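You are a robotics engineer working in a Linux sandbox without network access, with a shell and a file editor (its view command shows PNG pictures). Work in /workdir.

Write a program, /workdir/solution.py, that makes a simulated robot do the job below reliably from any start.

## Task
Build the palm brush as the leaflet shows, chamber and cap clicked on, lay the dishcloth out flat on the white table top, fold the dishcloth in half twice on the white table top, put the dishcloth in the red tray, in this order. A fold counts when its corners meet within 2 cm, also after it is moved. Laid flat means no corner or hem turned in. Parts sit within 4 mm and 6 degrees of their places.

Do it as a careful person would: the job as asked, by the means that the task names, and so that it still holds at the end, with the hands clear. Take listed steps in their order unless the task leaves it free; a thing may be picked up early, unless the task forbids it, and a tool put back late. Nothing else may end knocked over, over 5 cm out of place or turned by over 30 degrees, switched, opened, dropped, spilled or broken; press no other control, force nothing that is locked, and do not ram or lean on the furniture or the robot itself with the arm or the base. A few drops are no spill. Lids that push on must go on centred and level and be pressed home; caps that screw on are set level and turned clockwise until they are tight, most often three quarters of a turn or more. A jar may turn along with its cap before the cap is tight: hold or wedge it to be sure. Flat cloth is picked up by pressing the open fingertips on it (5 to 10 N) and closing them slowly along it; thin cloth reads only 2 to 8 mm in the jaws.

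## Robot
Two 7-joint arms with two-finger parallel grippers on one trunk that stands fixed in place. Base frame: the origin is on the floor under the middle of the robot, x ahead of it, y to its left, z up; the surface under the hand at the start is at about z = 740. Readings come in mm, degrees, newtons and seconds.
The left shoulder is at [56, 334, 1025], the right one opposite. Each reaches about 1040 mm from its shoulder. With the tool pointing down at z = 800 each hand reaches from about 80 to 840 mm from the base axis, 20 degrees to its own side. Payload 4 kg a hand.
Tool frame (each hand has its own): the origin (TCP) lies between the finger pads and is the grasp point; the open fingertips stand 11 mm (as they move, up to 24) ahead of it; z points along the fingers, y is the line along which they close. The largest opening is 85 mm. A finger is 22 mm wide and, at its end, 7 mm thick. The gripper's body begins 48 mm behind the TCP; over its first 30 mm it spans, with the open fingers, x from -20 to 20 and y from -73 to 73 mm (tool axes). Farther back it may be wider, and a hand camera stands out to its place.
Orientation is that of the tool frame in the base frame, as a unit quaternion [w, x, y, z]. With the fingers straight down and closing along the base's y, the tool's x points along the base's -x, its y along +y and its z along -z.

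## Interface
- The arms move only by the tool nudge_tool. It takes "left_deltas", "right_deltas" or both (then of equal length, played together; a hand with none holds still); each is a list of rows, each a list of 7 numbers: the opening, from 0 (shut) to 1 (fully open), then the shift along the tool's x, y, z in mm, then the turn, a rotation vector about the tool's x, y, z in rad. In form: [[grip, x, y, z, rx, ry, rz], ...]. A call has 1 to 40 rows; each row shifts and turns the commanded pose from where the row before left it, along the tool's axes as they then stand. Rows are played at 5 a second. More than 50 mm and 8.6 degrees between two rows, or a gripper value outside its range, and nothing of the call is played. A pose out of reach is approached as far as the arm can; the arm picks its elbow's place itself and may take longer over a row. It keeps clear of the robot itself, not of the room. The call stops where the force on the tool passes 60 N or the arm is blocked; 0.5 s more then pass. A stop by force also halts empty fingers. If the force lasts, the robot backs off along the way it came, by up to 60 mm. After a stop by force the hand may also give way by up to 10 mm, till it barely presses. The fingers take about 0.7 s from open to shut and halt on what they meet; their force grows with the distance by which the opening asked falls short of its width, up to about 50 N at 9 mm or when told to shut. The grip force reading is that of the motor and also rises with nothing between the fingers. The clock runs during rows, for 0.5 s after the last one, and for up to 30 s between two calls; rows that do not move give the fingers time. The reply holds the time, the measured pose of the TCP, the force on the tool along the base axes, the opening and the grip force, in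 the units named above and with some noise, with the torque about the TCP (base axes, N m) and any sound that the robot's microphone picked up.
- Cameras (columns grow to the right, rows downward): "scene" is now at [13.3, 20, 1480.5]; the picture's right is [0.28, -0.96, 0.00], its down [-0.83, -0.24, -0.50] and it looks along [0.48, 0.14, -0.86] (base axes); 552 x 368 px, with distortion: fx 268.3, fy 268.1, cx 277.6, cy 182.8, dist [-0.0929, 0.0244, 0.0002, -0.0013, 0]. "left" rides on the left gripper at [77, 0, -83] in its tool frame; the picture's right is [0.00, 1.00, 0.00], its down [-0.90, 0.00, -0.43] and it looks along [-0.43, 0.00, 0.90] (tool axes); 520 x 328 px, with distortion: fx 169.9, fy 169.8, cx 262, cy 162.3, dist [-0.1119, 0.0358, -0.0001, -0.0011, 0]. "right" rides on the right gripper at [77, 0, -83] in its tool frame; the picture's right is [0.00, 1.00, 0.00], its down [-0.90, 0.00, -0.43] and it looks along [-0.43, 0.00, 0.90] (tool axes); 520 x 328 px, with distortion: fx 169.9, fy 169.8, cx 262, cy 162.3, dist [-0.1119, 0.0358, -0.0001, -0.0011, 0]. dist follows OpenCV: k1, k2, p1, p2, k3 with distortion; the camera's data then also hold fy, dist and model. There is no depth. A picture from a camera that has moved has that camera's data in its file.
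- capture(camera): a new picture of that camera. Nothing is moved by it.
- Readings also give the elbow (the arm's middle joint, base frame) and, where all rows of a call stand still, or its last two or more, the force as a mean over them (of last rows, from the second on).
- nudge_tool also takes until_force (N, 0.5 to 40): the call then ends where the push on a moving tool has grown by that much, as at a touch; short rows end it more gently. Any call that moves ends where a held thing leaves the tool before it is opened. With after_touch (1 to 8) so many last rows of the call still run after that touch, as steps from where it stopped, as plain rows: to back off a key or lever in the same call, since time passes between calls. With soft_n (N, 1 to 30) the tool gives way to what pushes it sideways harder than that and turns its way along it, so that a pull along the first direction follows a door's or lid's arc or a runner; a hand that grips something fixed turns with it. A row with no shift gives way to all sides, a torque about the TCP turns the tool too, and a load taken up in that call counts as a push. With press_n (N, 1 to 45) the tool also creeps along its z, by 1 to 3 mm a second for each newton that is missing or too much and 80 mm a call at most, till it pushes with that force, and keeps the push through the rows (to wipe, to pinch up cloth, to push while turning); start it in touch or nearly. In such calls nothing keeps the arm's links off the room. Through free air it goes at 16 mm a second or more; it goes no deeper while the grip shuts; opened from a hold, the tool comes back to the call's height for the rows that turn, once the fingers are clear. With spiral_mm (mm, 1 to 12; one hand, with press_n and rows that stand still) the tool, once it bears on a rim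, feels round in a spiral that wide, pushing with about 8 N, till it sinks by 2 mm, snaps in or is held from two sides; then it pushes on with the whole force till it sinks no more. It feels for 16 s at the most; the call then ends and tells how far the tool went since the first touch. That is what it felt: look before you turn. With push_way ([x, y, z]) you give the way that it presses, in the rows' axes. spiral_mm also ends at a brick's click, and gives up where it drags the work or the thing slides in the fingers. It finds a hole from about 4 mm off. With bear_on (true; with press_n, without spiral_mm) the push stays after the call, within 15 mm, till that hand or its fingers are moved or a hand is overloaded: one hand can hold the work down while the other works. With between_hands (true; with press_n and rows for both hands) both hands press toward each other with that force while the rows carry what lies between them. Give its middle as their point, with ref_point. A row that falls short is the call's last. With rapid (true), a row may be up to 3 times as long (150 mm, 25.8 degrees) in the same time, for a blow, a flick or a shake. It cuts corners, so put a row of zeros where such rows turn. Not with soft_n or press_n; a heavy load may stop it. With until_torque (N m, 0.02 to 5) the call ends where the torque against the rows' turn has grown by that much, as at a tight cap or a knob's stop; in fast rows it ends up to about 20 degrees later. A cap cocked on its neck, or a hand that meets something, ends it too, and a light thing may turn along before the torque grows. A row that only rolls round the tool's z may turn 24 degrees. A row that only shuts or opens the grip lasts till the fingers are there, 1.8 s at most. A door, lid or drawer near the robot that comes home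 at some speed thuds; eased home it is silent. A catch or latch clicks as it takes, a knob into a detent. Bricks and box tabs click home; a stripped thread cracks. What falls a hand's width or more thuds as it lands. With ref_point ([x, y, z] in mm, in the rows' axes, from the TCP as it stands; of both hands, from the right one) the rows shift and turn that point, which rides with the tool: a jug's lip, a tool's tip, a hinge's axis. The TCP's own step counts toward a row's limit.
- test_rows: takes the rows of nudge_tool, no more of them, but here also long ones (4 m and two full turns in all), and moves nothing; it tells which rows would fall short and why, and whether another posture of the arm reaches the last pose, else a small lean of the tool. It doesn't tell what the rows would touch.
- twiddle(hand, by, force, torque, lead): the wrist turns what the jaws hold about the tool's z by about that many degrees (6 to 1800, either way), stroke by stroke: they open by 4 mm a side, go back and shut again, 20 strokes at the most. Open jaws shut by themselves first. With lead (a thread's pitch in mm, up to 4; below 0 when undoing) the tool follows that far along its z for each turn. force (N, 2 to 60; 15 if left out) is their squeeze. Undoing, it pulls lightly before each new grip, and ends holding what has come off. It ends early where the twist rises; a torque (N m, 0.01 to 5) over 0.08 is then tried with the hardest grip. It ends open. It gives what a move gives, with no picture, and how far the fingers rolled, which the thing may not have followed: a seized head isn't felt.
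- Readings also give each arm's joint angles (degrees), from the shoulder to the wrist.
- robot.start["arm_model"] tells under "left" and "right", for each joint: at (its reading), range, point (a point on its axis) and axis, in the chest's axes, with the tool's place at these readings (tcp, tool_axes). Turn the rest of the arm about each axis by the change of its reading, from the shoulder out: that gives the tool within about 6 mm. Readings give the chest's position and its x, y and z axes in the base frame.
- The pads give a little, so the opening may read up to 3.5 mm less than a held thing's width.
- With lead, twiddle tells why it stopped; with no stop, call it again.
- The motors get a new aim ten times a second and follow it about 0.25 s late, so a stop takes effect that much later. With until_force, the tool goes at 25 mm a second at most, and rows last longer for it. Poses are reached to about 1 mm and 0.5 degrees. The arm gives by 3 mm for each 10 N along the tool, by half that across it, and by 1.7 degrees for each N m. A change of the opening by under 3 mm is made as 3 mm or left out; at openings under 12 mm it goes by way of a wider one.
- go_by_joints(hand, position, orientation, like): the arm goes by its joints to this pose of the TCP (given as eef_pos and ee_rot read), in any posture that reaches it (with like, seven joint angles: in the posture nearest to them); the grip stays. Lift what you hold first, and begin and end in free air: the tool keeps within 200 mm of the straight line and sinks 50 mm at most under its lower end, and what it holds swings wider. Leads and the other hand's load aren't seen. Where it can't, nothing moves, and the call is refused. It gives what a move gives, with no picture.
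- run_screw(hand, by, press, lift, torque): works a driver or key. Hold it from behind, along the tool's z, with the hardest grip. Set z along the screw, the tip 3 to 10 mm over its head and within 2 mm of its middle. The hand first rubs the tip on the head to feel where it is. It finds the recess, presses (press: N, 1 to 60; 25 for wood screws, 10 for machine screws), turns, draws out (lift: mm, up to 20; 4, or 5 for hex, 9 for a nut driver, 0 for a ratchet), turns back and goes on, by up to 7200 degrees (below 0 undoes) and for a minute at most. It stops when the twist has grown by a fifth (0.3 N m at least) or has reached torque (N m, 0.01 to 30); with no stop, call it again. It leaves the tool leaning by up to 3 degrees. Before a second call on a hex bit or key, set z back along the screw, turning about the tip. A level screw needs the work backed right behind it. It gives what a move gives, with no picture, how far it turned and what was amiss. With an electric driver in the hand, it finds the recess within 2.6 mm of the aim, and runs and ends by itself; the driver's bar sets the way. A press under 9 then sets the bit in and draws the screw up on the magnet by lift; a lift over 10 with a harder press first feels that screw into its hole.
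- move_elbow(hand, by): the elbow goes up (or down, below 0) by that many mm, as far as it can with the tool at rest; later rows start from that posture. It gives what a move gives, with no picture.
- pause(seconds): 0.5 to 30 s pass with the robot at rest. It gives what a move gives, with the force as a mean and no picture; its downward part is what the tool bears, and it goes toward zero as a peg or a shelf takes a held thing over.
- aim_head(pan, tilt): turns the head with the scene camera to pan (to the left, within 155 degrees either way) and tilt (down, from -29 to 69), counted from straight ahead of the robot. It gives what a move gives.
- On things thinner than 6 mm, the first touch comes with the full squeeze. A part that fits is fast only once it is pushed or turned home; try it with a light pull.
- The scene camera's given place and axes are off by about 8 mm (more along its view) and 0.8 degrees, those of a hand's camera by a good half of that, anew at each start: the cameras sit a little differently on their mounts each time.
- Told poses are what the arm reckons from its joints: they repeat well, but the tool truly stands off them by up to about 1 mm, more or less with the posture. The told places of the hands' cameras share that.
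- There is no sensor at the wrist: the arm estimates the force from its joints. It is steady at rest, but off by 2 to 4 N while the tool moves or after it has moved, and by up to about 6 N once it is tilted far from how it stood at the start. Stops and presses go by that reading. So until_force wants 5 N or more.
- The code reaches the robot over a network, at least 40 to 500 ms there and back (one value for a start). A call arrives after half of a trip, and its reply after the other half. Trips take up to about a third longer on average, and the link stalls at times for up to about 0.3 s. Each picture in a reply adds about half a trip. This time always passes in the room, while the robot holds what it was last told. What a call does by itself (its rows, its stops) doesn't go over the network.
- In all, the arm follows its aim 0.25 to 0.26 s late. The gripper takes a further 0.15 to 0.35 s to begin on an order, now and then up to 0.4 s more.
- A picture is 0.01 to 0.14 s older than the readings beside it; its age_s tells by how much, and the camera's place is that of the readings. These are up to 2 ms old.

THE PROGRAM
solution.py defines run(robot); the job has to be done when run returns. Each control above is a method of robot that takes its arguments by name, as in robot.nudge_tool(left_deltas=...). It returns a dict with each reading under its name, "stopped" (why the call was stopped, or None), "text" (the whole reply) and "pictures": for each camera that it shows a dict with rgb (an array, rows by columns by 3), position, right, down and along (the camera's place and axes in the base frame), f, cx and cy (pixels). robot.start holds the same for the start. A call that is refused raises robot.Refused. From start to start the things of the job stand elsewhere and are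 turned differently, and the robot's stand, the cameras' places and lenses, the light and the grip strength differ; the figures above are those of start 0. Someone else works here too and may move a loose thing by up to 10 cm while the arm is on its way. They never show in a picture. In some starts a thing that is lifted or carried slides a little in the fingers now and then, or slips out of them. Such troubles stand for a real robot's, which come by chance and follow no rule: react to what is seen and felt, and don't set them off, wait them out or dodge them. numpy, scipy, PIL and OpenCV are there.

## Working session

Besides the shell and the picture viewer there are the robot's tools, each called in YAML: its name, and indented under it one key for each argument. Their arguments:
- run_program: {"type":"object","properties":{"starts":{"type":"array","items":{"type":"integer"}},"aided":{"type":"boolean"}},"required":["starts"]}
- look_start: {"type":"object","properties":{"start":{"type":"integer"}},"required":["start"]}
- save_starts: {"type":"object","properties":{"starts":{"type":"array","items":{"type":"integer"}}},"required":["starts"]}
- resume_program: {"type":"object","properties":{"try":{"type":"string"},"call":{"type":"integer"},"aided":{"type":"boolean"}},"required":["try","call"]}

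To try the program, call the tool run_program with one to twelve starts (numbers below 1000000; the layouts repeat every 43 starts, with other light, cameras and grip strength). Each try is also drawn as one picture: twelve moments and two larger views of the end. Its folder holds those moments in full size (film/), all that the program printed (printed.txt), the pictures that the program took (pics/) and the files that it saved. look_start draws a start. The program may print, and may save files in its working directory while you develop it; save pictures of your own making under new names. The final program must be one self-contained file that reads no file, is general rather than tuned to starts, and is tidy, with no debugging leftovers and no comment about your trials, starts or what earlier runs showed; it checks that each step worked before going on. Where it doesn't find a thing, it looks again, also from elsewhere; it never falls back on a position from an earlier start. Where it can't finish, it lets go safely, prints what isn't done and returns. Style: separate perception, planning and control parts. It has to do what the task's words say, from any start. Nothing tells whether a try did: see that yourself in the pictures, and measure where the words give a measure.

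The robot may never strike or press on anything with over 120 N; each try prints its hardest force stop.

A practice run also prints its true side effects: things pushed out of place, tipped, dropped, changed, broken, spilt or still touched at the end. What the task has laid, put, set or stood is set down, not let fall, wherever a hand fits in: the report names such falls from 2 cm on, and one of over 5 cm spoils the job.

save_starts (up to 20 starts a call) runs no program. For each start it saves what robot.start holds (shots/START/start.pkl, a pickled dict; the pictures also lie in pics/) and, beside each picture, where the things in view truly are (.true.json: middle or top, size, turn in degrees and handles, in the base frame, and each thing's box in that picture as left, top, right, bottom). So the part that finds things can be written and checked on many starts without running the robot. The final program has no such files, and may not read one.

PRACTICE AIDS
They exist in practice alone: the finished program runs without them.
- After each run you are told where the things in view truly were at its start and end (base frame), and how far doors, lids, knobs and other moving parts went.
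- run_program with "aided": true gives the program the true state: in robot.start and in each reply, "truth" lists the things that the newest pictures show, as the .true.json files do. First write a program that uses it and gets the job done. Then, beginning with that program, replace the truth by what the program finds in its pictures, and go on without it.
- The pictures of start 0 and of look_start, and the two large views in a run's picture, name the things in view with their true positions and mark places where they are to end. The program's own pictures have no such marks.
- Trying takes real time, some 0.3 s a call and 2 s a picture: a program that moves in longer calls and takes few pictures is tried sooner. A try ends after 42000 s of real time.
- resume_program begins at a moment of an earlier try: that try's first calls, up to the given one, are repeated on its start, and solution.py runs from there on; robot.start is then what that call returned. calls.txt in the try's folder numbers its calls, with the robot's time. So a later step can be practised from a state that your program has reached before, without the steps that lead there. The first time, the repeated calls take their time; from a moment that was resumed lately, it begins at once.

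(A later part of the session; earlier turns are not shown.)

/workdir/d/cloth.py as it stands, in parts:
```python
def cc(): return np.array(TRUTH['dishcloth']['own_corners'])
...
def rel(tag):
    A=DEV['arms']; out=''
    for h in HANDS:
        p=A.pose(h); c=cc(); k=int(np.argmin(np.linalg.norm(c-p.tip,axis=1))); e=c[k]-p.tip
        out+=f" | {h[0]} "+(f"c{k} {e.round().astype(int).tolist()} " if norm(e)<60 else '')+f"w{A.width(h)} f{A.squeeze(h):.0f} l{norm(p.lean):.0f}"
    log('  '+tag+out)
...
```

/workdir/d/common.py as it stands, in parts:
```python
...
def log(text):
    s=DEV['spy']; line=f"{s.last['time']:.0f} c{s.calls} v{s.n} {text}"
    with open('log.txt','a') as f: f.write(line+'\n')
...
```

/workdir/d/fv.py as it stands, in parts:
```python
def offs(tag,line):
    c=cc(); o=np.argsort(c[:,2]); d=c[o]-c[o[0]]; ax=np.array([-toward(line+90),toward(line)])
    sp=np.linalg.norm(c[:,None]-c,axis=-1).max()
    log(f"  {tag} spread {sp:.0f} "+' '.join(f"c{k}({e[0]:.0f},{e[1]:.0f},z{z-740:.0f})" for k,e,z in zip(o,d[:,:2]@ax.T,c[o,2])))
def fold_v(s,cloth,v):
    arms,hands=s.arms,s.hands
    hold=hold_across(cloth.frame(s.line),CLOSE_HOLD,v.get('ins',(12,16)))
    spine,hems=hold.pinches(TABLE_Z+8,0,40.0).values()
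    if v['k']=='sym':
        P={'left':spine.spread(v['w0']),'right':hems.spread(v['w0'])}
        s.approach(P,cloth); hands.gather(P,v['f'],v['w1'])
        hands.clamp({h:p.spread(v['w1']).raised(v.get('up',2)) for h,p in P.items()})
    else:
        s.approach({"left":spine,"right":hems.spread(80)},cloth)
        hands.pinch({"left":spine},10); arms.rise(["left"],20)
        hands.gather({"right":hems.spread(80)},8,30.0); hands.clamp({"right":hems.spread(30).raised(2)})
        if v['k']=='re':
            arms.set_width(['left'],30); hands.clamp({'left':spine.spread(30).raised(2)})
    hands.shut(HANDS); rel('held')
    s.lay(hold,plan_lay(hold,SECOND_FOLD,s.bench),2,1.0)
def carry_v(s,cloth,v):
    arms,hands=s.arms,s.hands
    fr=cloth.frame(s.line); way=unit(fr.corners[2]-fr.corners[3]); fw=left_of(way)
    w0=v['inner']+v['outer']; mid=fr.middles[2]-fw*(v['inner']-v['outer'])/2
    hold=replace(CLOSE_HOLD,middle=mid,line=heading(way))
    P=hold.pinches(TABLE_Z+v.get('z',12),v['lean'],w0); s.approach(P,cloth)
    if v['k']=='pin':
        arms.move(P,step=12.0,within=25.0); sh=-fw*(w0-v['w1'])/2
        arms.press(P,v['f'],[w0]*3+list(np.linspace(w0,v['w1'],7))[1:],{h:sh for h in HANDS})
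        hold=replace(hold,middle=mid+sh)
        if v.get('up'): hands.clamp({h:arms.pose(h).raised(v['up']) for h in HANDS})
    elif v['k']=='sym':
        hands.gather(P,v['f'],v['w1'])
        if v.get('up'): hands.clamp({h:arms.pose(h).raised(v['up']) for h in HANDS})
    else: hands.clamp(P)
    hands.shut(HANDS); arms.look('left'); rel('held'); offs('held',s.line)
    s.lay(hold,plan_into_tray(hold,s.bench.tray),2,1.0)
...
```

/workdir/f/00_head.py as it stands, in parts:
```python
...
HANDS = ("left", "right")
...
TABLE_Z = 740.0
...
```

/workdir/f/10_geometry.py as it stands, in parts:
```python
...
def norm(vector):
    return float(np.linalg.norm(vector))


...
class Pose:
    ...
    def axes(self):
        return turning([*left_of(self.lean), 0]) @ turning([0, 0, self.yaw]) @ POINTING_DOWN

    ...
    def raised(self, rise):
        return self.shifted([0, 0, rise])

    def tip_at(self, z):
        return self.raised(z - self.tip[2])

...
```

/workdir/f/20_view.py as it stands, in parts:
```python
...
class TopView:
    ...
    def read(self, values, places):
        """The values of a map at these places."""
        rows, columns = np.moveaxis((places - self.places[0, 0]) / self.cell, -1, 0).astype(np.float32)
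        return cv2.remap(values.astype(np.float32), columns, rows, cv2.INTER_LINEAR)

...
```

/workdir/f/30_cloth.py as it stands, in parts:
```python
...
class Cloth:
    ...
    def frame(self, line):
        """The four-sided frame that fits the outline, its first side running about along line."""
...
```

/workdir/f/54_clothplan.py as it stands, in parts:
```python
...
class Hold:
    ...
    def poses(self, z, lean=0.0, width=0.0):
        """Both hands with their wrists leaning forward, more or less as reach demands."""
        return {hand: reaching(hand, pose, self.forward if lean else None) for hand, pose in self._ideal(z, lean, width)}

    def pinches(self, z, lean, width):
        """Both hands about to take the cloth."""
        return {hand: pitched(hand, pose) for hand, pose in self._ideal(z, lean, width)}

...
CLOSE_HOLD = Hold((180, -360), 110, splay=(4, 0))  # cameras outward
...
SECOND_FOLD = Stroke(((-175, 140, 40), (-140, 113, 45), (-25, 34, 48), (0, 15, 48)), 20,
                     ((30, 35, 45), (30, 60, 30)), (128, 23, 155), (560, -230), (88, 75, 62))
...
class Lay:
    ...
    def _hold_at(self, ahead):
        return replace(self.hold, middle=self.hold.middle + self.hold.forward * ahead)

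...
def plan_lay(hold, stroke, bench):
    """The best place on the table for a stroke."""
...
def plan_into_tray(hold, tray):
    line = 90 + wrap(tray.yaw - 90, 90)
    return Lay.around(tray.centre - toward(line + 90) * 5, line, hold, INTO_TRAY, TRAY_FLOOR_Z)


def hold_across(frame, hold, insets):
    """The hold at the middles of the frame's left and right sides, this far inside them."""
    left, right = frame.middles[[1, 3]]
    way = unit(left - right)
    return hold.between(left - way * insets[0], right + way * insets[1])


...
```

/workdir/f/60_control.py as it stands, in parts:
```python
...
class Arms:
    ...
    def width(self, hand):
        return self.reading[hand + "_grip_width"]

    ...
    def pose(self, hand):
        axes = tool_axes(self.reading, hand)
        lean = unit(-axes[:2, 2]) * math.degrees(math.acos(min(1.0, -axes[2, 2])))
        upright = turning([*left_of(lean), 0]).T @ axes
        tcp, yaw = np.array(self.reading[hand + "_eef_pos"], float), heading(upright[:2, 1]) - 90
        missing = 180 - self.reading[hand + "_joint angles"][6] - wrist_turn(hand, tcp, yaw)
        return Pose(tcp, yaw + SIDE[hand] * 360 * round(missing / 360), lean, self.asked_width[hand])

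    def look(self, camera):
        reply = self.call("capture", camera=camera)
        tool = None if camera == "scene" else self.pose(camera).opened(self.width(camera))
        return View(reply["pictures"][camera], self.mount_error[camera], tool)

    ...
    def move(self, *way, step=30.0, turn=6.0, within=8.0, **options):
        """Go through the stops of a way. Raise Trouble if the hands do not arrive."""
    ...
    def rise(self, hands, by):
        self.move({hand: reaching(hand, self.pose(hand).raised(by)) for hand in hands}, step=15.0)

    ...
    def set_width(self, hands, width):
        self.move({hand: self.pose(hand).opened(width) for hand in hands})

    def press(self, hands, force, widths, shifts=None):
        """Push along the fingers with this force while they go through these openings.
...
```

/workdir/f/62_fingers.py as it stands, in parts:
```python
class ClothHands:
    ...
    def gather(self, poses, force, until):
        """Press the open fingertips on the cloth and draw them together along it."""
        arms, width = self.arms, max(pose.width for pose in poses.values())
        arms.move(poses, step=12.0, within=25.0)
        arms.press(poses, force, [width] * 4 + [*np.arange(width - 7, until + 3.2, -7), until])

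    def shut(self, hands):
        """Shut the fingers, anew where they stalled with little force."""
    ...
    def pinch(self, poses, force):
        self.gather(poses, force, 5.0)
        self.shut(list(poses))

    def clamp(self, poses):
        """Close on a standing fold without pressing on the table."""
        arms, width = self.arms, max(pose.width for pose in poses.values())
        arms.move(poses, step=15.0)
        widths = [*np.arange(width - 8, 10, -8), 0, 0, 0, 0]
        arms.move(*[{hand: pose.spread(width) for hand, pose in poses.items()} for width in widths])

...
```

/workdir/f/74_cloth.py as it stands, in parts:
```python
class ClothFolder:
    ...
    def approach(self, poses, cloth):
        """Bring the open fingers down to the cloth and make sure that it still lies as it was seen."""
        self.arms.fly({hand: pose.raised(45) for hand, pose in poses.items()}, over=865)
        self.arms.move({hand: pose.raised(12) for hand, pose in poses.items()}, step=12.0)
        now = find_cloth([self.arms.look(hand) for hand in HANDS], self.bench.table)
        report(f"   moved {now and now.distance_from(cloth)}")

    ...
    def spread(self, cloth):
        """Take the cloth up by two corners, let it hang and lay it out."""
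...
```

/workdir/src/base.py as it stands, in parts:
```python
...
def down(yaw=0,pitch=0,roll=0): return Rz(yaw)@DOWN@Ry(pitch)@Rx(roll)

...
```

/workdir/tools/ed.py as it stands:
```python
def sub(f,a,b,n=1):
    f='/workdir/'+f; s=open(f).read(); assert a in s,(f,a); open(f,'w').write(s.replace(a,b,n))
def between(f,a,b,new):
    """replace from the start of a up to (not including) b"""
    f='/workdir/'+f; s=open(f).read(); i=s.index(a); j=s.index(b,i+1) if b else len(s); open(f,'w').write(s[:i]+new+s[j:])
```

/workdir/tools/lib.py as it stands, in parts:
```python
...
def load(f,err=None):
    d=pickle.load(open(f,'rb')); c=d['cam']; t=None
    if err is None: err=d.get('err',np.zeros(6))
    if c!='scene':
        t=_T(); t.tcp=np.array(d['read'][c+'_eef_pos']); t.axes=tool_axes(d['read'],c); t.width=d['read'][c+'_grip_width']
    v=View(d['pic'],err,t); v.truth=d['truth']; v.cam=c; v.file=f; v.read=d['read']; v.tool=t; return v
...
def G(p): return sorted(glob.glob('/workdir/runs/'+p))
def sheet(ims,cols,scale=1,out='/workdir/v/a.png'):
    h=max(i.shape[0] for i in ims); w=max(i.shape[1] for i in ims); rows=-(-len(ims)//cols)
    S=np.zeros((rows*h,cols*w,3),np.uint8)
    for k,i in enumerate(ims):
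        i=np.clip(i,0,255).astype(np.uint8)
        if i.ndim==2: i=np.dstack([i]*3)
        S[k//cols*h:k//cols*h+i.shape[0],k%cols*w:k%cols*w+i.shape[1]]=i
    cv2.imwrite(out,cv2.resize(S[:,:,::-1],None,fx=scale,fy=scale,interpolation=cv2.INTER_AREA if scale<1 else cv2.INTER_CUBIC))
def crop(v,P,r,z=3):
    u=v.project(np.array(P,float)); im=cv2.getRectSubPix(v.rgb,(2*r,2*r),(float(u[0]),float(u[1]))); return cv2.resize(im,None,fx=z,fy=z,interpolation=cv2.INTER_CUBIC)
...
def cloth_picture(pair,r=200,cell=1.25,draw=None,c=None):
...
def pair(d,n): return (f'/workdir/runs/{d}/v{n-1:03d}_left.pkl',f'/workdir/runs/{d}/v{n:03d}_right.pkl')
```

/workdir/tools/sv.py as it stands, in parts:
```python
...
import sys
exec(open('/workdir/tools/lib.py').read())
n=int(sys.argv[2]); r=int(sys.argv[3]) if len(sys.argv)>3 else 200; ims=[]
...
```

resume_program:
  try: "083_start7"
  call: 178
  aided: true

```text
start 7: the program ran to its end; ended at 444 s after 49 calls; force stops 0; side effects: none; picture: runs/087_start7/film.png
truly, at the start (base frame, mm): drip dish middle [537.0, -63.0, 756.0], turned 146.0 degrees; drain grid middle [649.0, 302.0, 748.0], turned -134.0 degrees; bristle head middle [510.0, 210.0, 758.0], turned 90.0 degrees; soap chamber middle [589.0, 201.0, 759.0], turned -138.0 degrees; push cap middle [681.0, 70.0, 750.0], turned 1.0 degrees; dishcloth middle [611.0, -288.0, 758.0], its own corners [[567.0, -252.0, 741.0], [554.0, -343.0, 741.0], [673.0, -333.0, 741.0], [633.0, -177.0, 741.0]], 30% lying open; white table top top [610.0, 150.0, 740.0], turned 90.0 degrees; set tray top [343.0, 69.0, 744.0], turned -90.0 degrees; sandal soap middle [455.0, 315.0, 749.0], turned -81.0 degrees; rose soap middle [370.0, 315.0, 749.0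], turned -95.0 degrees; sampler box right back ear middle [511.0, 414.0, 741.0], turned to 0.0 degrees (shut 90.0, open 0.0); sampler box right lid wing middle [598.0, 425.0, 741.0], turned to 0.0 degrees (shut 90.0, open 0.0); sampler box right side middle [422.0, 414.0, 741.0], turned to -0.0 degrees (shut 90.0, open 0.0); red tray middle [343.0, 69.0, 754.0], turned -90.0 degrees; sampler box right front ear middle [332.0, 414.0, 741.0], turned to -0.0 degrees (shut 90.0, open 0.0); sampler box back wall middle [511.0, 520.0, 741.0], turned to -0.0 degrees (shut 90.0, open 0.0)
truly, at the end (base frame, mm): drip dish middle [537.0, -63.0, 756.0], turned 146.0 degrees; bristle head middle [536.0, -64.0, 782.0], turned 66.0 degrees; soap chamber middle [536.0, -64.0, 812.0], turned -164.0 degrees; push cap middle [536.0, -64.0, 835.0], turned -15.0 degrees; dishcloth middle [346.0, 74.0, 748.0], its own corners [[426.0, 22.0, 751.0], [428.0, 13.0, 747.0], [427.0, 12.0, 745.0], [400.0, 3.0, 747.0]], 27% lying open; white table top top [610.0, 150.0, 740.0], turned 90.0 degrees; set tray top [343.0, 69.0, 744.0], turned -90.0 degrees; rose soap middle [370.0, 315.0, 749.0], turned -95.0 degrees; sandal soap middle [455.0, 315.0, 749.0], turned -81.0 degrees; red tray middle [343.0, 69.0, 754.0], turned -90.0 degrees; sampler box right front ear middle [332.0, 414.0, 741.0], turned to -0.0 degrees (shut 90.0, open 0.0); sampler box right side middle [422.0, 414.0, 741.0], turned to -0.0 degrees (shut 90.0, open 0.0); sampler box right back ear middle [511.0, 414.0, 741.0], turned to 0.0 degrees (shut 90.0, open 0.0); sampler box front wall middle [333.0, 520.0, 741.0], turned to -0.0 degrees (shut 90.0, open 0.0); sampler box wall top middle [305.0, 520.0, 741.0], turned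 to -0.0 degrees (shut 90.0, open 0.0); sampler box inner wall middle [277.0, 520.0, 741.0], turned to -0.0 degrees (shut 90.0, open 0.0)
truly, parts that move: sampler box right back ear turns from 90 (shut) to 0 (open) degrees: 0 at the start, 0 to 0 on the way, 0 at the end; sampler box right lid wing turns from 90 (shut) to 0 (open) degrees: 0 at the start, 0 to 0 on the way, 0 at the end; sampler box right side turns from 90 (shut) to 0 (open) degrees: -0 at the start, -0 to -0 on the way, -0 at the end; sampler box right front ear turns from 90 (shut) to 0 (open) degrees: -0 at the start, -0 to -0 on the way, -0 at the end; sampler box back wall turns from 90 (shut) to 0 (open) degrees: -0 at the start, -0 to -0 on the way, -0 at the end; sampler box front wall turns from 90 (shut) to 0 (open) degrees: -0 at the start, -0 to -0 on the way, -0 at the end; sampler box wall top turns from 90 (shut) to 0 (open) degrees: -0 at the start, -0 to -0 on the way, -0 at the end; sampler box inner wall turns from 90 (shut) to 0 (open) degrees: -0 at the start, -0 to -0 on the way, -0 at the end
```

```bash
cd /workdir; for r in 084 085 086 087; do tools/lg $r "{|held|PACKET|TRAY|sides|trouble|!"; done
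```

```text
== 084_start31
360 c1 v1 {'k': 'sym', 'w0': 80, 'w1': 30, 'f': 8} {'k': 'pin', 'inner': 42, 'outer': 8, 'lean': 5, 'f': 6, 'w1': 18, 'up': 3}
389 c14 v5   held | l w3.6 f45 l4 | r w4.0 f44 l0
412 c22 v7   PACKET spread 18 c2(0,0,z1) c1(11,4,z3) c3(6,2,z6) c0(16,7,z7)
412 c22 v7    sides [148. 150. 146. 148.] cuts [2. 8. 3. 1.] top 21.0
431 c32 v10   held | l w3.3 f39 l7 | r w4.3 f38 l5
431 c32 v10   held spread 20 c2(0,0,z1) c1(11,5,z3) c3(-6,5,z8) c0(12,13,z9)
453 c40 v12   TRAY spread 21 c2(0,0,z5) c1(4,1,z7) c3(-14,2,z12) c0(4,11,z13)
453 c40 v12    sides [145. 161. 141. 155.] cuts [13. 10.  4.  1.] top 18.0
== 085_start31
360 c1 v1 {'k': 're'} {'k': 'sym', 'inner': 42, 'outer': 8, 'lean': 5, 'f': 6, 'w1': 22, 'up': 3}
396 c21 v5   held | l w2.6 f45 l4 | r w4.0 f45 l0
420 c29 v7   PACKET spread 14 c2(0,0,z1) c1(9,3,z2) c0(12,-0,z7) c3(3,-4,z8)
420 c29 v7    sides [149. 145. 143. 147.] cuts [1. 7. 8. 2.] top 23.0
442 c39 v10   held | l w5.0 f44 l7 | r w5.3 f29 l5
442 c39 v10   held spread 18 c2(0,0,z1) c1(10,3,z3) c0(11,3,z7) c3(-6,-4,z8)
458 c44 v10   ! ['stopped in row 3 (left hand): the arm was blocked (arm near the other arm); the commanded pose is now the measured one']
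458 c44 v10 trouble a move ended early (stopped in row 3 (left hand): the arm was blocked (arm near the other arm); the commanded pose is now the measured one)
== 086_start7
339 c1 v1 {'k': 'sym', 'w0': 80, 'w1': 30, 'f': 8} {'k': 'sym', 'inner': 42, 'outer': 8, 'lean': 5, 'f': 6, 'w1': 22, 'up': 3}
372 c16 v5   held | l w3.7 f49 l4 | r w4.0 f42 l0
391 c24 v7   PACKET spread 17 c2(0,0,z1) c1(11,6,z2) c3(0,-3,z5) c0(16,3,z6)
391 c24 v7    sides [148. 155. 149. 164.] cuts [16.  8.  4.  2.] top 27.0
420 c36 v10   held | l w3.1 f39 l7 | r w5.9 f34 l5
420 c36 v10   held spread 17 c2(0,0,z1) c1(11,6,z2) c3(-6,5,z5) c0(9,10,z6)
441 c44 v12   TRAY spread 21 c2(0,0,z5) c1(10,8,z7) c3(-8,3,z9) c0(11,11,z10)
441 c44 v12    sides [144. 154. 133. 160.] cuts [13.  9.  4.  1.] top 27.0
== 087_start7
339 c1 v1 {'k': 're'} {'k': 'pin', 'inner': 42, 'outer': 8, 'lean': 5, 'f': 6, 'w1': 18, 'up': 3}
387 c23 v5   held | l w2.5 f49 l4 | r w4.7 f31 l0
406 c31 v7   PACKET spread 13 c2(0,0,z1) c1(10,4,z2) c0(12,-1,z5) c3(1,-3,z6)
406 c31 v7    sides [148. 150. 143. 148.] cuts [2. 8. 9. 3.] top 20.0
422 c41 v10   held | l w4.0 f49 l7 | r w3.1 f42 l5
422 c41 v10   held spread 33 c2(0,0,z1) c1(8,4,z3) c3(-20,-10,z5) c0(7,9,z7)
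443 c49 v12   TRAY spread 32 c2(0,0,z5) c1(1,1,z7) c3(-27,-9,z7) c0(-1,10,z11)
443 c49 v12    sides [142. 164. 133. 167.] cuts [16. 11.  3.  2.] top 21.0
```

```bash
cd /workdir
python - <<'E'
exec(open('/workdir/tools/ed.py').read())
sub('d/fv.py',"""    s.lay(hold,plan_lay(hold,SECOND_FOLD,s.bench),2,1.0)
""","""    lay=plan_lay(hold,SECOND_FOLD,s.bench)
    if 'end' in v:
        lay=replace(lay,stroke=replace(SECOND_FOLD,down=SECOND_FOLD.down+(v['end'],),opening=v.get('open',26),away=((v['end'][0],60,v['end'][2]),)))
    DEV['lay']=lay
    s.lay(hold,lay,2,1.0)
""")
sub('d/fv.py',"""    fr=cloth.frame(s.line); way""","""    if v['k']=='same':
        lay=DEV['lay']; e=lay.stroke.down[-1]; hold=lay._hold_at(e[0]+v.get('fw',0))
        P=hold.poses(TABLE_Z+v['z'],e[2],v['w0']); s.approach(P,cloth); hands.clamp(P)
        hands.shut(HANDS); arms.look('left'); rel('held'); offs('held',s.line)
        return s.lay(hold,plan_into_tray(hold,s.bench.tray),2,1.0)
    fr=cloth.frame(s.line); way""")
sub('d/fv.py',"""    elif v['k']=='sym':
        hands.gather""","""    elif v['k']=='pinall':
        arms.move(P,step=12.0,within=25.0); sh=-fw*(w0-v['w1'])/2
        arms.press(P,v['f'],[w0]*3+list(np.linspace(w0,v['w1'],12))[1:],{h:sh for h in HANDS})
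        hold=replace(hold,middle=mid+sh); rel('swept'); offs('swept',s.line)
    elif v['k']=='sym':
        hands.gather""")
E
cat > d/v.py <<'E'
SRC='070'; BASE=88
FR=dict(k='re'); FE=dict(k='re',end=(-4,11,0))
CA=dict(k='pinall',inner=42,outer=8,lean=6,f=8,w1=5); CB=dict(k='same',w0=40,z=12)
VAR=[(FR,CA),(FE,CB)]
E
./mk cloth full fv v
```

```text
(no output)
```

resume_program:
  try: "083_start7"
  call: 178
  aided: true

```text
start 7: the program ran to its end; ended at 447 s after 49 calls; force stops 0; side effects: none; picture: runs/088_start7/film.png
truly, at the start (base frame, mm): drip dish middle [537.0, -63.0, 756.0], turned 146.0 degrees; drain grid middle [649.0, 302.0, 748.0], turned -134.0 degrees; bristle head middle [510.0, 210.0, 758.0], turned 90.0 degrees; soap chamber middle [589.0, 201.0, 759.0], turned -138.0 degrees; push cap middle [681.0, 70.0, 750.0], turned 1.0 degrees; dishcloth middle [611.0, -288.0, 758.0], its own corners [[567.0, -252.0, 741.0], [554.0, -343.0, 741.0], [673.0, -333.0, 741.0], [633.0, -177.0, 741.0]], 30% lying open; white table top top [610.0, 150.0, 740.0], turned 90.0 degrees; set tray top [343.0, 69.0, 744.0], turned -90.0 degrees; sandal soap middle [455.0, 315.0, 749.0], turned -81.0 degrees; rose soap middle [370.0, 315.0, 749.0], turned -95.0 degrees; sampler box right back ear middle [511.0, 414.0, 741.0], turned to 0.0 degrees (shut 90.0, open 0.0); sampler box right lid wing middle [598.0, 425.0, 741.0], turned to 0.0 degrees (shut 90.0, open 0.0); sampler box right side middle [422.0, 414.0, 741.0], turned to -0.0 degrees (shut 90.0, open 0.0); red tray middle [343.0, 69.0, 754.0], turned -90.0 degrees; sampler box right front ear middle [332.0, 414.0, 741.0], turned to -0.0 degrees (shut 90.0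, open 0.0); sampler box back wall middle [511.0, 520.0, 741.0], turned to -0.0 degrees (shut 90.0, open 0.0)
truly, at the end (base frame, mm): drip dish middle [537.0, -63.0, 756.0], turned 146.0 degrees; bristle head middle [536.0, -64.0, 782.0], turned 66.0 degrees; soap chamber middle [536.0, -64.0, 812.0], turned -164.0 degrees; push cap middle [536.0, -64.0, 835.0], turned -15.0 degrees; dishcloth middle [342.0, 62.0, 748.0], its own corners [[412.0, -9.0, 749.0], [410.0, -12.0, 747.0], [405.0, -15.0, 745.0], [396.0, -10.0, 750.0]], 26% lying open; white table top top [610.0, 150.0, 740.0], turned 90.0 degrees; set tray top [343.0, 69.0, 744.0], turned -90.0 degrees; rose soap middle [370.0, 315.0, 749.0], turned -95.0 degrees; red tray middle [343.0, 69.0, 754.0], turned -90.0 degrees; sandal soap middle [455.0, 315.0, 749.0], turned -81.0 degrees; sampler box right front ear middle [332.0, 414.0, 741.0], turned to -0.0 degrees (shut 90.0, open 0.0); sampler box right side middle [422.0, 414.0, 741.0], turned to -0.0 degrees (shut 90.0, open 0.0); sampler box right back ear middle [511.0, 414.0, 741.0], turned to 0.0 degrees (shut 90.0, open 0.0); sampler box front wall middle [333.0, 520.0, 741.0], turned to -0.0 degrees (shut 90.0, open 0.0); sampler box wall top middle [305.0, 520.0, 741.0], turned to -0.0 degrees (shut 90.0, open 0.0); sampler box inner wall middle [277.0, 520.0, 741.0], turned to -0.0 degrees (shut 90.0, open 0.0)
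truly, parts that move: sampler box right back ear turns from 90 (shut) to 0 (open) degrees: 0 at the start, 0 to 0 on the way, 0 at the end; sampler box right lid wing turns from 90 (shut) to 0 (open) degrees: 0 at the start, 0 to 0 on the way, 0 at the end; sampler box right side turns from 90 (shut) to 0 (open) degrees: -0 at the start, -0 to -0 on the way, -0 at the end; sampler box right front ear turns from 90 (shut) to 0 (open) degrees: -0 at the start, -0 to -0 on the way, -0 at the end; sampler box back wall turns from 90 (shut) to 0 (open) degrees: -0 at the start, -0 to -0 on the way, -0 at the end; sampler box front wall turns from 90 (shut) to 0 (open) degrees: -0 at the start, -0 to -0 on the way, -0 at the end; sampler box wall top turns from 90 (shut) to 0 (open) degrees: -0 at the start, -0 to -0 on the way, -0 at the end; sampler box inner wall turns from 90 (shut) to 0 (open) degrees: -0 at the start, -0 to -0 on the way, -0 at the end
```

resume_program:
  try: "083_start7"
  call: 178
  aided: true

```text
start 7: the program ran to its end; ended at 440 s after 41 calls; force stops 0; side effects: dish cloth is still touched; picture: runs/089_start7/film.png
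truly, at the start (base frame, mm): drip dish middle [537.0, -63.0, 756.0], turned 146.0 degrees; drain grid middle [649.0, 302.0, 748.0], turned -134.0 degrees; bristle head middle [510.0, 210.0, 758.0], turned 90.0 degrees; soap chamber middle [589.0, 201.0, 759.0], turned -138.0 degrees; push cap middle [681.0, 70.0, 750.0], turned 1.0 degrees; dishcloth middle [611.0, -288.0, 758.0], its own corners [[567.0, -252.0, 741.0], [554.0, -343.0, 741.0], [673.0, -333.0, 741.0], [633.0, -177.0, 741.0]], 30% lying open; white table top top [610.0, 150.0, 740.0], turned 90.0 degrees; set tray top [343.0, 69.0, 744.0], turned -90.0 degrees; sandal soap middle [455.0, 315.0, 749.0], turned -81.0 degrees; rose soap middle [370.0, 315.0, 749.0], turned -95.0 degrees; sampler box right back ear middle [511.0, 414.0, 741.0], turned to 0.0 degrees (shut 90.0, open 0.0); sampler box right lid wing middle [598.0, 425.0, 741.0], turned to 0.0 degrees (shut 90.0, open 0.0); sampler box right side middle [422.0, 414.0, 741.0], turned to -0.0 degrees (shut 90.0, open 0.0); red tray middle [343.0, 69.0, 754.0], turned -90.0 degrees; sampler box right front ear middle [332.0, 414.0, 741.0], turned to -0.0 degrees (shut 90.0, open 0.0); sampler box back wall middle [511.0, 520.0, 741.0], turned to -0.0 degrees (shut 90.0, open 0.0)
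truly, at the end (base frame, mm): drip dish middle [537.0, -63.0, 756.0], turned 146.0 degrees; bristle head middle [536.0, -64.0, 782.0], turned 66.0 degrees; soap chamber middle [536.0, -64.0, 812.0], turned -164.0 degrees; push cap middle [536.0, -64.0, 835.0], turned -15.0 degrees; dishcloth middle [589.0, -232.0, 745.0], its own corners [[663.0, -303.0, 745.0], [657.0, -303.0, 741.0], [639.0, -311.0, 741.0], [647.0, -305.0, 745.0]], 26% lying open; white table top top [610.0, 150.0, 740.0], turned 90.0 degrees; set tray top [343.0, 69.0, 744.0], turned -90.0 degrees; brush leaflet middle [830.0, -89.0, 873.0], turned -91.0 degrees; red tray middle [343.0, 69.0, 754.0], turned -90.0 degrees; sweeper cover middle [580.0, -680.0, 757.0], turned -90.0 degrees; dust pan middle [705.0, -680.0, 756.0], turned -90.0 degrees
truly, parts that move: sampler box right back ear turns from 90 (shut) to 0 (open) degrees: 0 at the start, 0 to 0 on the way, 0 at the end; sampler box right lid wing turns from 90 (shut) to 0 (open) degrees: 0 at the start, 0 to 0 on the way, 0 at the end; sampler box right side turns from 90 (shut) to 0 (open) degrees: -0 at the start, -0 to -0 on the way, -0 at the end; sampler box right front ear turns from 90 (shut) to 0 (open) degrees: -0 at the start, -0 to -0 on the way, -0 at the end; sampler box back wall turns from 90 (shut) to 0 (open) degrees: -0 at the start, -0 to -0 on the way, -0 at the end
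```

```bash
cd /workdir; for r in 088 089; do tools/lg $r "{|held|swept|PACKET|TRAY|sides|trouble|!"; done; ls runs/089_start7/pics runs/089_start7/film | tr '\n' ' '
```

```text
== 088_start7
339 c1 v1 {'k': 're'} {'k': 'pinall', 'inner': 42, 'outer': 8, 'lean': 6, 'f': 8, 'w1': 5}
390 c25 v5   held | l w3.7 f49 l4 | r w4.3 f34 l0
409 c33 v7   PACKET spread 22 c1(0,0,z1) c2(-12,-9,z1) c0(3,-9,z3) c3(-15,-15,z5)
409 c33 v7    sides [152. 156. 147. 166.] cuts [17. 13.  5.  2.] top 24.0
423 c39 v9   swept | l w4.7 f18 l8 | r w4.7 f16 l6
423 c39 v9   swept spread 20 c1(0,0,z1) c2(-12,-7,z1) c0(2,-8,z3) c3(-16,-11,z5)
424 c41 v10   held | l w3.7 f48 l8 | r w4.0 f49 l7
424 c41 v10   held spread 19 c1(0,0,z1) c2(-12,-7,z1) c0(2,-8,z3) c3(-15,-11,z5)
447 c49 v12   TRAY spread 16 c2(0,0,z5) c1(5,3,z7) c0(7,6,z9) c3(-9,5,z10)
447 c49 v12    sides [140. 149. 139. 157.] cuts [13.  9.  7.  1.] top 20.0
== 089_start7
339 c1 v1 {'k': 're', 'end': (-4, 11, 0)} {'k': 'same', 'w0': 40, 'z': 12}
389 c23 v5   held | l w2.5 f48 l4 | r w9.6 f46 l0
410 c31 v7   PACKET spread 24 c1(0,0,z1) c2(-17,-11,z1) c0(7,-6,z4) c3(-10,-10,z5)
410 c31 v7    sides [142. 157. 136. 169.] cuts [13. 11.  7.  3.] top 25.0
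440 c41 v10   held | l w1.9 f48 l4 | r w0.0 f40 l0
440 c41 v10   held spread 26 c1(0,0,z1) c2(-17,-11,z1) c0(6,1,z5) c3(-10,-4,z5)
440 c41 v10 trouble a hand holds too little of the cloth
runs/089_start7/film: 00_339s.png 01_339s.png 02_360s.png 03_360s.png 04_386s.png 05_386s.png 06_410s.png 07_410s.png 08_436s.png 09_436s.png 10_440s.png 11_440s.png  runs/089_start7/pics: 217_right.json 217_right.png 218_left.json 218_left.png 220_left.json 220_left.png 221_right.json 221_right.png 224_left.json 224_left.png 225_right.json 225_right.png 250_left.json 250_left.png 251_right.json 251_right.png 254_left.json 254_left.png 255_right.json 255_right.png 262_left.json 262_left.png 
```

```bash
cd /workdir; python - <<'E'
exec(open('tools/lib.py').read())
ims=[]
for d,ns in (('084_start31',(7,)),('085_start31',(7,)),('086_start7',(7,)),('087_start7',(7,)),('088_start7',(7,12)),('089_start7',(7,)),('084_start31',(12,))):
    for n in ns: ims.append(cloth_picture(pair(d,n),r=115,cell=0.8))
sheet(ims,4)
E
```

```text
(no output)
```

View /workdir/v/a.png

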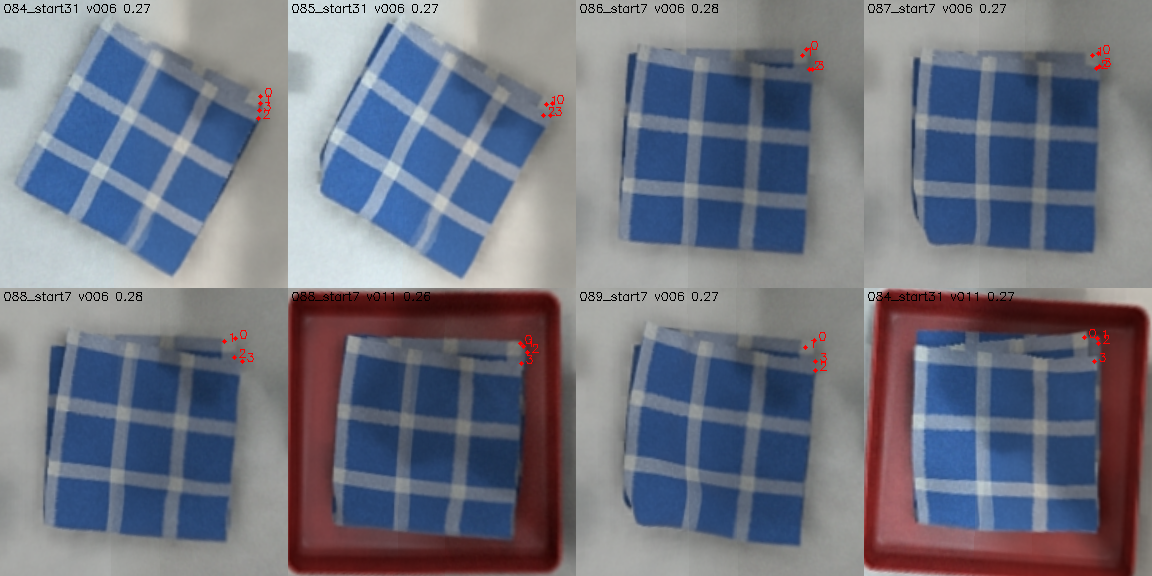

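```bash
cd /workdir
python - <<'E'
exec(open('/workdir/tools/ed.py').read())
between('d/fv.py',"def fold_v(","    lay=plan_lay(hold,SECOND_FOLD","""def shear(tag,hold,pic=True):
    A=DEV['arms']
    if pic: A.look('right')
    c=cc(); p=DEV['pairs']; m=A.pose('right').tip
    def reach(k): return norm((c[k]-m)) 
    DEV['sh']=DEV.get('sh','')+f" {tag}[w{A.width('right'):.1f} "+','.join(f"{reach(i)-reach(o):.0f}" for i,o in p)+']'
def fold_v(s,cloth,v):
    arms,hands=s.arms,s.hands
    hold=hold_across(cloth.frame(s.line),CLOSE_HOLD,v.get('ins',(12,16)))
    DEV['pairs']=v.get('pairs',((0,3),(1,2)))
    spine,hems=hold.pinches(TABLE_Z+8,0,40.0).values(); w0,w1=v['w0'],v['w1']
    s.approach({"left":spine,"right":hems.spread(w0)},cloth); shear('0',hold,False)
    hands.pinch({"left":spine},10); arms.rise(["left"],v.get('lift',20)); shear('lift',hold)
    hands.gather({"right":hems.spread(w0)},v.get('f',8),w1); shear('gather',hold)
    if w1>5:
        up=hems.spread(w1).tip_at(TABLE_Z+v['z']); hands.clamp({"right":up})
    hands.shut(['right']); shear('clamp',hold)
    if arms.width('left')<2.55:
        arms.set_width(['left'],30); hands.clamp({'left':spine.spread(30).raised(2)})
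    hands.shut(HANDS); rel('held')
    _ld=hands.lay_down
    def ld(lay): shear('hang',hold); log('  shear'+DEV['sh']); hands.lay_down=_ld; _ld(lay)
    hands.lay_down=ld
""")
E
cat > d/v.py <<'E'
SRC='070'; BASE=90
CA=None
VAR=[(dict(w0=80,w1=30,z=10),CA),(dict(w0=80,w1=16,z=16),CA),(dict(w0=80,w1=5),CA),(dict(w0=56,w1=5),CA)]
E
./mk cloth full fv v; grep -n "def between" -A6 tools/ed.py
```

```text
3:def between(f,a,b,new):
4-    """replace from the start of a up to (not including) b"""
5-    f='/workdir/'+f; s=open(f).read(); i=s.index(a); j=s.index(b,i+1) if b else len(s); open(f,'w').write(s[:i]+new+s[j:])
```

resume_program:
  try: "083_start7"
  call: 178
  aided: true

```text
start 7: the program ran to its end; ended at 396 s after 33 calls; force stops 0; side effects: none; picture: runs/090_start7/film.png
truly, at the start (base frame, mm): drip dish middle [537.0, -63.0, 756.0], turned 146.0 degrees; drain grid middle [649.0, 302.0, 748.0], turned -134.0 degrees; bristle head middle [510.0, 210.0, 758.0], turned 90.0 degrees; soap chamber middle [589.0, 201.0, 759.0], turned -138.0 degrees; push cap middle [681.0, 70.0, 750.0], turned 1.0 degrees; dishcloth middle [611.0, -288.0, 758.0], its own corners [[567.0, -252.0, 741.0], [554.0, -343.0, 741.0], [673.0, -333.0, 741.0], [633.0, -177.0, 741.0]], 30% lying open; white table top top [610.0, 150.0, 740.0], turned 90.0 degrees; set tray top [343.0, 69.0, 744.0], turned -90.0 degrees; sandal soap middle [455.0, 315.0, 749.0], turned -81.0 degrees; rose soap middle [370.0, 315.0, 749.0], turned -95.0 degrees; sampler box right back ear middle [511.0, 414.0, 741.0], turned to 0.0 degrees (shut 90.0, open 0.0); sampler box right lid wing middle [598.0, 425.0, 741.0], turned to 0.0 degrees (shut 90.0, open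 0.0); sampler box right side middle [422.0, 414.0, 741.0], turned to -0.0 degrees (shut 90.0, open 0.0); red tray middle [343.0, 69.0, 754.0], turned -90.0 degrees; sampler box right front ear middle [332.0, 414.0, 741.0], turned to -0.0 degrees (shut 90.0, open 0.0); sampler box back wall middle [511.0, 520.0, 741.0], turned to -0.0 degrees (shut 90.0, open 0.0)
truly, at the end (base frame, mm): drip dish middle [537.0, -63.0, 756.0], turned 146.0 degrees; drain grid middle [536.0, -64.0, 756.0], turned -155.0 degrees; bristle head middle [536.0, -64.0, 782.0], turned 66.0 degrees; soap chamber middle [536.0, -64.0, 812.0], turned -164.0 degrees; push cap middle [536.0, -64.0, 835.0], turned -15.0 degrees; dishcloth middle [591.0, -239.0, 744.0], its own corners [[657.0, -318.0, 745.0], [655.0, -311.0, 742.0], [646.0, -315.0, 741.0], [644.0, -318.0, 746.0]], 27% lying open; white table top top [610.0, 150.0, 740.0], turned 90.0 degrees; set tray top [343.0, 69.0, 744.0], turned -90.0 degrees; brush leaflet middle [830.0, -89.0, 873.0], turned -91.0 degrees; red tray middle [343.0, 69.0, 754.0], turned -90.0 degrees; sweeper cover middle [580.0, -680.0, 757.0], turned -90.0 degrees; dust pan middle [705.0, -680.0, 756.0], turned -90.0 degrees; dust pan middle [775.0, -680.0, 756.0], turned -90.0 degrees; sandal soap middle [455.0, 315.0, 749.0], turned -81.0 degrees
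truly, parts that move: sampler box right back ear turns from 90 (shut) to 0 (open) degrees: 0 at the start, 0 to 0 on the way, 0 at the end; sampler box right lid wing turns from 90 (shut) to 0 (open) degrees: 0 at the start, 0 to 0 on the way, 0 at the end; sampler box right side turns from 90 (shut) to 0 (open) degrees: -0 at the start, -0 to -0 on the way, -0 at the end; sampler box right front ear turns from 90 (shut) to 0 (open) degrees: -0 at the start, -0 to -0 on the way, -0 at the end; sampler box back wall turns from 90 (shut) to 0 (open) degrees: -0 at the start, -0 to -0 on the way, -0 at the end
```

resume_program:
  try: "083_start7"
  call: 178
  aided: true

```text
start 7: the program ran to its end; ended at 398 s after 34 calls; force stops 0; side effects: none; picture: runs/091_start7/film.png
truly, at the start (base frame, mm): drip dish middle [537.0, -63.0, 756.0], turned 146.0 degrees; drain grid middle [649.0, 302.0, 748.0], turned -134.0 degrees; bristle head middle [510.0, 210.0, 758.0], turned 90.0 degrees; soap chamber middle [589.0, 201.0, 759.0], turned -138.0 degrees; push cap middle [681.0, 70.0, 750.0], turned 1.0 degrees; dishcloth middle [611.0, -288.0, 758.0], its own corners [[567.0, -252.0, 741.0], [554.0, -343.0, 741.0], [673.0, -333.0, 741.0], [633.0, -177.0, 741.0]], 30% lying open; white table top top [610.0, 150.0, 740.0], turned 90.0 degrees; set tray top [343.0, 69.0, 744.0], turned -90.0 degrees; sandal soap middle [455.0, 315.0, 749.0], turned -81.0 degrees; rose soap middle [370.0, 315.0, 749.0], turned -95.0 degrees; sampler box right back ear middle [511.0, 414.0, 741.0], turned to 0.0 degrees (shut 90.0, open 0.0); sampler box right lid wing middle [598.0, 425.0, 741.0], turned to 0.0 degrees (shut 90.0, open 0.0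); sampler box right side middle [422.0, 414.0, 741.0], turned to -0.0 degrees (shut 90.0, open 0.0); red tray middle [343.0, 69.0, 754.0], turned -90.0 degrees; sampler box right front ear middle [332.0, 414.0, 741.0], turned to -0.0 degrees (shut 90.0, open 0.0); sampler box back wall middle [511.0, 520.0, 741.0], turned to -0.0 degrees (shut 90.0, open 0.0)
truly, at the end (base frame, mm): drip dish middle [537.0, -63.0, 756.0], turned 146.0 degrees; drain grid middle [536.0, -64.0, 756.0], turned -155.0 degrees; bristle head middle [536.0, -64.0, 782.0], turned 66.0 degrees; soap chamber middle [536.0, -64.0, 812.0], turned -164.0 degrees; push cap middle [536.0, -64.0, 835.0], turned -15.0 degrees; dishcloth middle [589.0, -241.0, 744.0], its own corners [[656.0, -320.0, 746.0], [655.0, -312.0, 741.0], [640.0, -320.0, 741.0], [636.0, -322.0, 745.0]], 28% lying open; white table top top [610.0, 150.0, 740.0], turned 90.0 degrees; set tray top [343.0, 69.0, 744.0], turned -90.0 degrees; brush leaflet middle [830.0, -89.0, 873.0], turned -91.0 degrees; red tray middle [343.0, 69.0, 754.0], turned -90.0 degrees; sweeper cover middle [580.0, -680.0, 757.0], turned -90.0 degrees; dust pan middle [705.0, -680.0, 756.0], turned -90.0 degrees; dust pan middle [775.0, -680.0, 756.0], turned -90.0 degrees; sandal soap middle [455.0, 315.0, 749.0], turned -81.0 degrees
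truly, parts that move: sampler box right back ear turns from 90 (shut) to 0 (open) degrees: 0 at the start, 0 to 0 on the way, 0 at the end; sampler box right lid wing turns from 90 (shut) to 0 (open) degrees: 0 at the start, 0 to 0 on the way, 0 at the end; sampler box right side turns from 90 (shut) to 0 (open) degrees: -0 at the start, -0 to -0 on the way, -0 at the end; sampler box right front ear turns from 90 (shut) to 0 (open) degrees: -0 at the start, -0 to -0 on the way, -0 at the end; sampler box back wall turns from 90 (shut) to 0 (open) degrees: -0 at the start, -0 to -0 on the way, -0 at the end
```

resume_program:
  try: "083_start7"
  call: 178
  aided: true

```text
start 7: the program ran to its end; ended at 404 s after 35 calls; force stops 0; side effects: none; picture: runs/092_start7/film.png
truly, at the start (base frame, mm): drip dish middle [537.0, -63.0, 756.0], turned 146.0 degrees; drain grid middle [649.0, 302.0, 748.0], turned -134.0 degrees; bristle head middle [510.0, 210.0, 758.0], turned 90.0 degrees; soap chamber middle [589.0, 201.0, 759.0], turned -138.0 degrees; push cap middle [681.0, 70.0, 750.0], turned 1.0 degrees; dishcloth middle [611.0, -288.0, 758.0], its own corners [[567.0, -252.0, 741.0], [554.0, -343.0, 741.0], [673.0, -333.0, 741.0], [633.0, -177.0, 741.0]], 30% lying open; white table top top [610.0, 150.0, 740.0], turned 90.0 degrees; set tray top [343.0, 69.0, 744.0], turned -90.0 degrees; sandal soap middle [455.0, 315.0, 749.0], turned -81.0 degrees; rose soap middle [370.0, 315.0, 749.0], turned -95.0 degrees; sampler box right back ear middle [511.0, 414.0, 741.0], turned to 0.0 degrees (shut 90.0, open 0.0); sampler box right lid wing middle [598.0, 425.0, 741.0], turned to 0.0 degrees (shut 90.0, open 0.0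); sampler box right side middle [422.0, 414.0, 741.0], turned to -0.0 degrees (shut 90.0, open 0.0); red tray middle [343.0, 69.0, 754.0], turned -90.0 degrees; sampler box right front ear middle [332.0, 414.0, 741.0], turned to -0.0 degrees (shut 90.0, open 0.0); sampler box back wall middle [511.0, 520.0, 741.0], turned to -0.0 degrees (shut 90.0, open 0.0)
truly, at the end (base frame, mm): drip dish middle [537.0, -63.0, 756.0], turned 146.0 degrees; drain grid middle [536.0, -64.0, 756.0], turned -155.0 degrees; bristle head middle [536.0, -64.0, 782.0], turned 66.0 degrees; soap chamber middle [536.0, -64.0, 812.0], turned -164.0 degrees; push cap middle [536.0, -64.0, 835.0], turned -15.0 degrees; dishcloth middle [584.0, -234.0, 746.0], its own corners [[664.0, -296.0, 742.0], [633.0, -318.0, 742.0], [626.0, -322.0, 741.0], [649.0, -302.0, 743.0]], 28% lying open; white table top top [610.0, 150.0, 740.0], turned 90.0 degrees; set tray top [343.0, 69.0, 744.0], turned -90.0 degrees; brush leaflet middle [830.0, -89.0, 873.0], turned -91.0 degrees; red tray middle [343.0, 69.0, 754.0], turned -90.0 degrees; sweeper cover middle [580.0, -680.0, 757.0], turned -90.0 degrees; dust pan middle [705.0, -680.0, 756.0], turned -90.0 degrees; dust pan middle [775.0, -680.0, 756.0], turned -90.0 degrees; sandal soap middle [455.0, 315.0, 749.0], turned -81.0 degrees
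truly, parts that move: sampler box right back ear turns from 90 (shut) to 0 (open) degrees: 0 at the start, 0 to 0 on the way, 0 at the end; sampler box right lid wing turns from 90 (shut) to 0 (open) degrees: 0 at the start, 0 to 0 on the way, 0 at the end; sampler box right side turns from 90 (shut) to 0 (open) degrees: -0 at the start, -0 to -0 on the way, -0 at the end; sampler box right front ear turns from 90 (shut) to 0 (open) degrees: -0 at the start, -0 to -0 on the way, -0 at the end; sampler box back wall turns from 90 (shut) to 0 (open) degrees: -0 at the start, -0 to -0 on the way, -0 at the end
```

resume_program:
  try: "083_start7"
  call: 178
  aided: true

```text
start 7: the program ran to its end; ended at 404 s after 33 calls; force stops 0; side effects: none; picture: runs/093_start7/film.png
truly, at the start (base frame, mm): drip dish middle [537.0, -63.0, 756.0], turned 146.0 degrees; drain grid middle [649.0, 302.0, 748.0], turned -134.0 degrees; bristle head middle [510.0, 210.0, 758.0], turned 90.0 degrees; soap chamber middle [589.0, 201.0, 759.0], turned -138.0 degrees; push cap middle [681.0, 70.0, 750.0], turned 1.0 degrees; dishcloth middle [611.0, -288.0, 758.0], its own corners [[567.0, -252.0, 741.0], [554.0, -343.0, 741.0], [673.0, -333.0, 741.0], [633.0, -177.0, 741.0]], 30% lying open; white table top top [610.0, 150.0, 740.0], turned 90.0 degrees; set tray top [343.0, 69.0, 744.0], turned -90.0 degrees; sandal soap middle [455.0, 315.0, 749.0], turned -81.0 degrees; rose soap middle [370.0, 315.0, 749.0], turned -95.0 degrees; sampler box right back ear middle [511.0, 414.0, 741.0], turned to 0.0 degrees (shut 90.0, open 0.0); sampler box right lid wing middle [598.0, 425.0, 741.0], turned to 0.0 degrees (shut 90.0, open 0.0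); sampler box right side middle [422.0, 414.0, 741.0], turned to -0.0 degrees (shut 90.0, open 0.0); red tray middle [343.0, 69.0, 754.0], turned -90.0 degrees; sampler box right front ear middle [332.0, 414.0, 741.0], turned to -0.0 degrees (shut 90.0, open 0.0); sampler box back wall middle [511.0, 520.0, 741.0], turned to -0.0 degrees (shut 90.0, open 0.0)
truly, at the end (base frame, mm): drip dish middle [537.0, -63.0, 756.0], turned 146.0 degrees; drain grid middle [536.0, -64.0, 756.0], turned -155.0 degrees; bristle head middle [536.0, -64.0, 782.0], turned 66.0 degrees; soap chamber middle [536.0, -64.0, 812.0], turned -164.0 degrees; push cap middle [536.0, -64.0, 835.0], turned -15.0 degrees; dishcloth middle [594.0, -235.0, 746.0], its own corners [[672.0, -305.0, 743.0], [670.0, -295.0, 741.0], [640.0, -313.0, 741.0], [652.0, -311.0, 744.0]], 27% lying open; white table top top [610.0, 150.0, 740.0], turned 90.0 degrees; set tray top [343.0, 69.0, 744.0], turned -90.0 degrees; brush leaflet middle [830.0, -89.0, 873.0], turned -91.0 degrees; red tray middle [343.0, 69.0, 754.0], turned -90.0 degrees; sweeper cover middle [580.0, -680.0, 757.0], turned -90.0 degrees; dust pan middle [705.0, -680.0, 756.0], turned -90.0 degrees; dust pan middle [775.0, -680.0, 756.0], turned -90.0 degrees; sandal soap middle [455.0, 315.0, 749.0], turned -81.0 degrees
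truly, parts that move: sampler box right back ear turns from 90 (shut) to 0 (open) degrees: 0 at the start, 0 to 0 on the way, 0 at the end; sampler box right lid wing turns from 90 (shut) to 0 (open) degrees: 0 at the start, 0 to 0 on the way, 0 at the end; sampler box right side turns from 90 (shut) to 0 (open) degrees: -0 at the start, -0 to -0 on the way, -0 at the end; sampler box right front ear turns from 90 (shut) to 0 (open) degrees: -0 at the start, -0 to -0 on the way, -0 at the end; sampler box back wall turns from 90 (shut) to 0 (open) degrees: -0 at the start, -0 to -0 on the way, -0 at the end
```

```bash
cd /workdir; cat > tools/close.py <<'E'
exec(open('/workdir/tools/lib.py').read())
ims=[]; ns=[int(x) for x in sys.argv[1].split(',')]
for r in sys.argv[2:]:
    for n in ns:
        f=G(f'{r}*/v{n:03d}_*.pkl')
        if not f: ims.append(np.zeros((10,10,3))); continue
        v=load(f[0]); P=v.tool.tcp+v.tool.axes[:,2]*8; im=crop(v,P,45,3)
        im=np.ascontiguousarray(np.clip(im,0,255).astype(np.uint8)); cv2.putText(im,f'{r} {n}',(3,12),0,.45,(255,0,0)); ims.append(im)
sheet(ims,len(ns))
E
for r in 090 091 092 093; do tools/lg $r "{|held|shear|PACKET|TRAY|trouble|!"; done; python tools/close.py 6,7,8,9 090 091 092 093
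```

```text
== 090_start7
339 c1 v1 {'w0': 80, 'w1': 30, 'z': 10} None
376 c24 v8   held | l w3.1 f38 l4 | r w4.3 f49 l0
382 c27 v9   shear 0[w80.0 5,-0] lift[w80.0 5,0] gather[w26.7 5,-1] clamp[w4.3 9,1] hang[w4.3 16,8]
396 c33 v11   PACKET spread 14 c2(0,0,z1) c1(8,5,z2) c0(11,-2,z5) c3(-2,-3,z6)
== 091_start7
339 c1 v1 {'w0': 80, 'w1': 16, 'z': 16} None
379 c25 v8   held | l w3.1 f44 l4 | r w4.0 f38 l0
384 c28 v9   shear 0[w80.0 5,-0] lift[w80.0 5,1] gather[w13.6 8,-1] clamp[w4.0 14,7] hang[w4.0 19,11]
398 c34 v11   PACKET spread 22 c1(0,0,z1) c2(-13,-10,z1) c3(-17,-13,z5) c0(2,-8,z6)
== 092_start7
339 c1 v1 {'w0': 80, 'w1': 5} None
384 c26 v8   held | l w2.8 f46 l4 | r w4.0 f43 l0
389 c29 v9   shear 0[w80.0 5,-0] lift[w80.0 5,1] gather[w4.7 5,0] clamp[w4.0 6,2] hang[w4.0 21,4]
403 c35 v11   PACKET spread 46 c2(0,0,z1) c0(37,28,z2) c1(7,4,z2) c3(22,21,z3)
== 093_start7
339 c1 v1 {'w0': 56, 'w1': 5} None
384 c24 v8   held | l w1.6 f48 l4 | r w3.7 f44 l1
390 c27 v9   shear 0[w56.7 5,-0] lift[w56.7 5,1] gather[w4.7 12,10] clamp[w3.7 13,13] hang[w3.7 22,21]
404 c33 v11   PACKET spread 35 c1(0,0,z1) c2(-26,-23,z1) c0(4,-10,z3) c3(-15,-19,z4)
```

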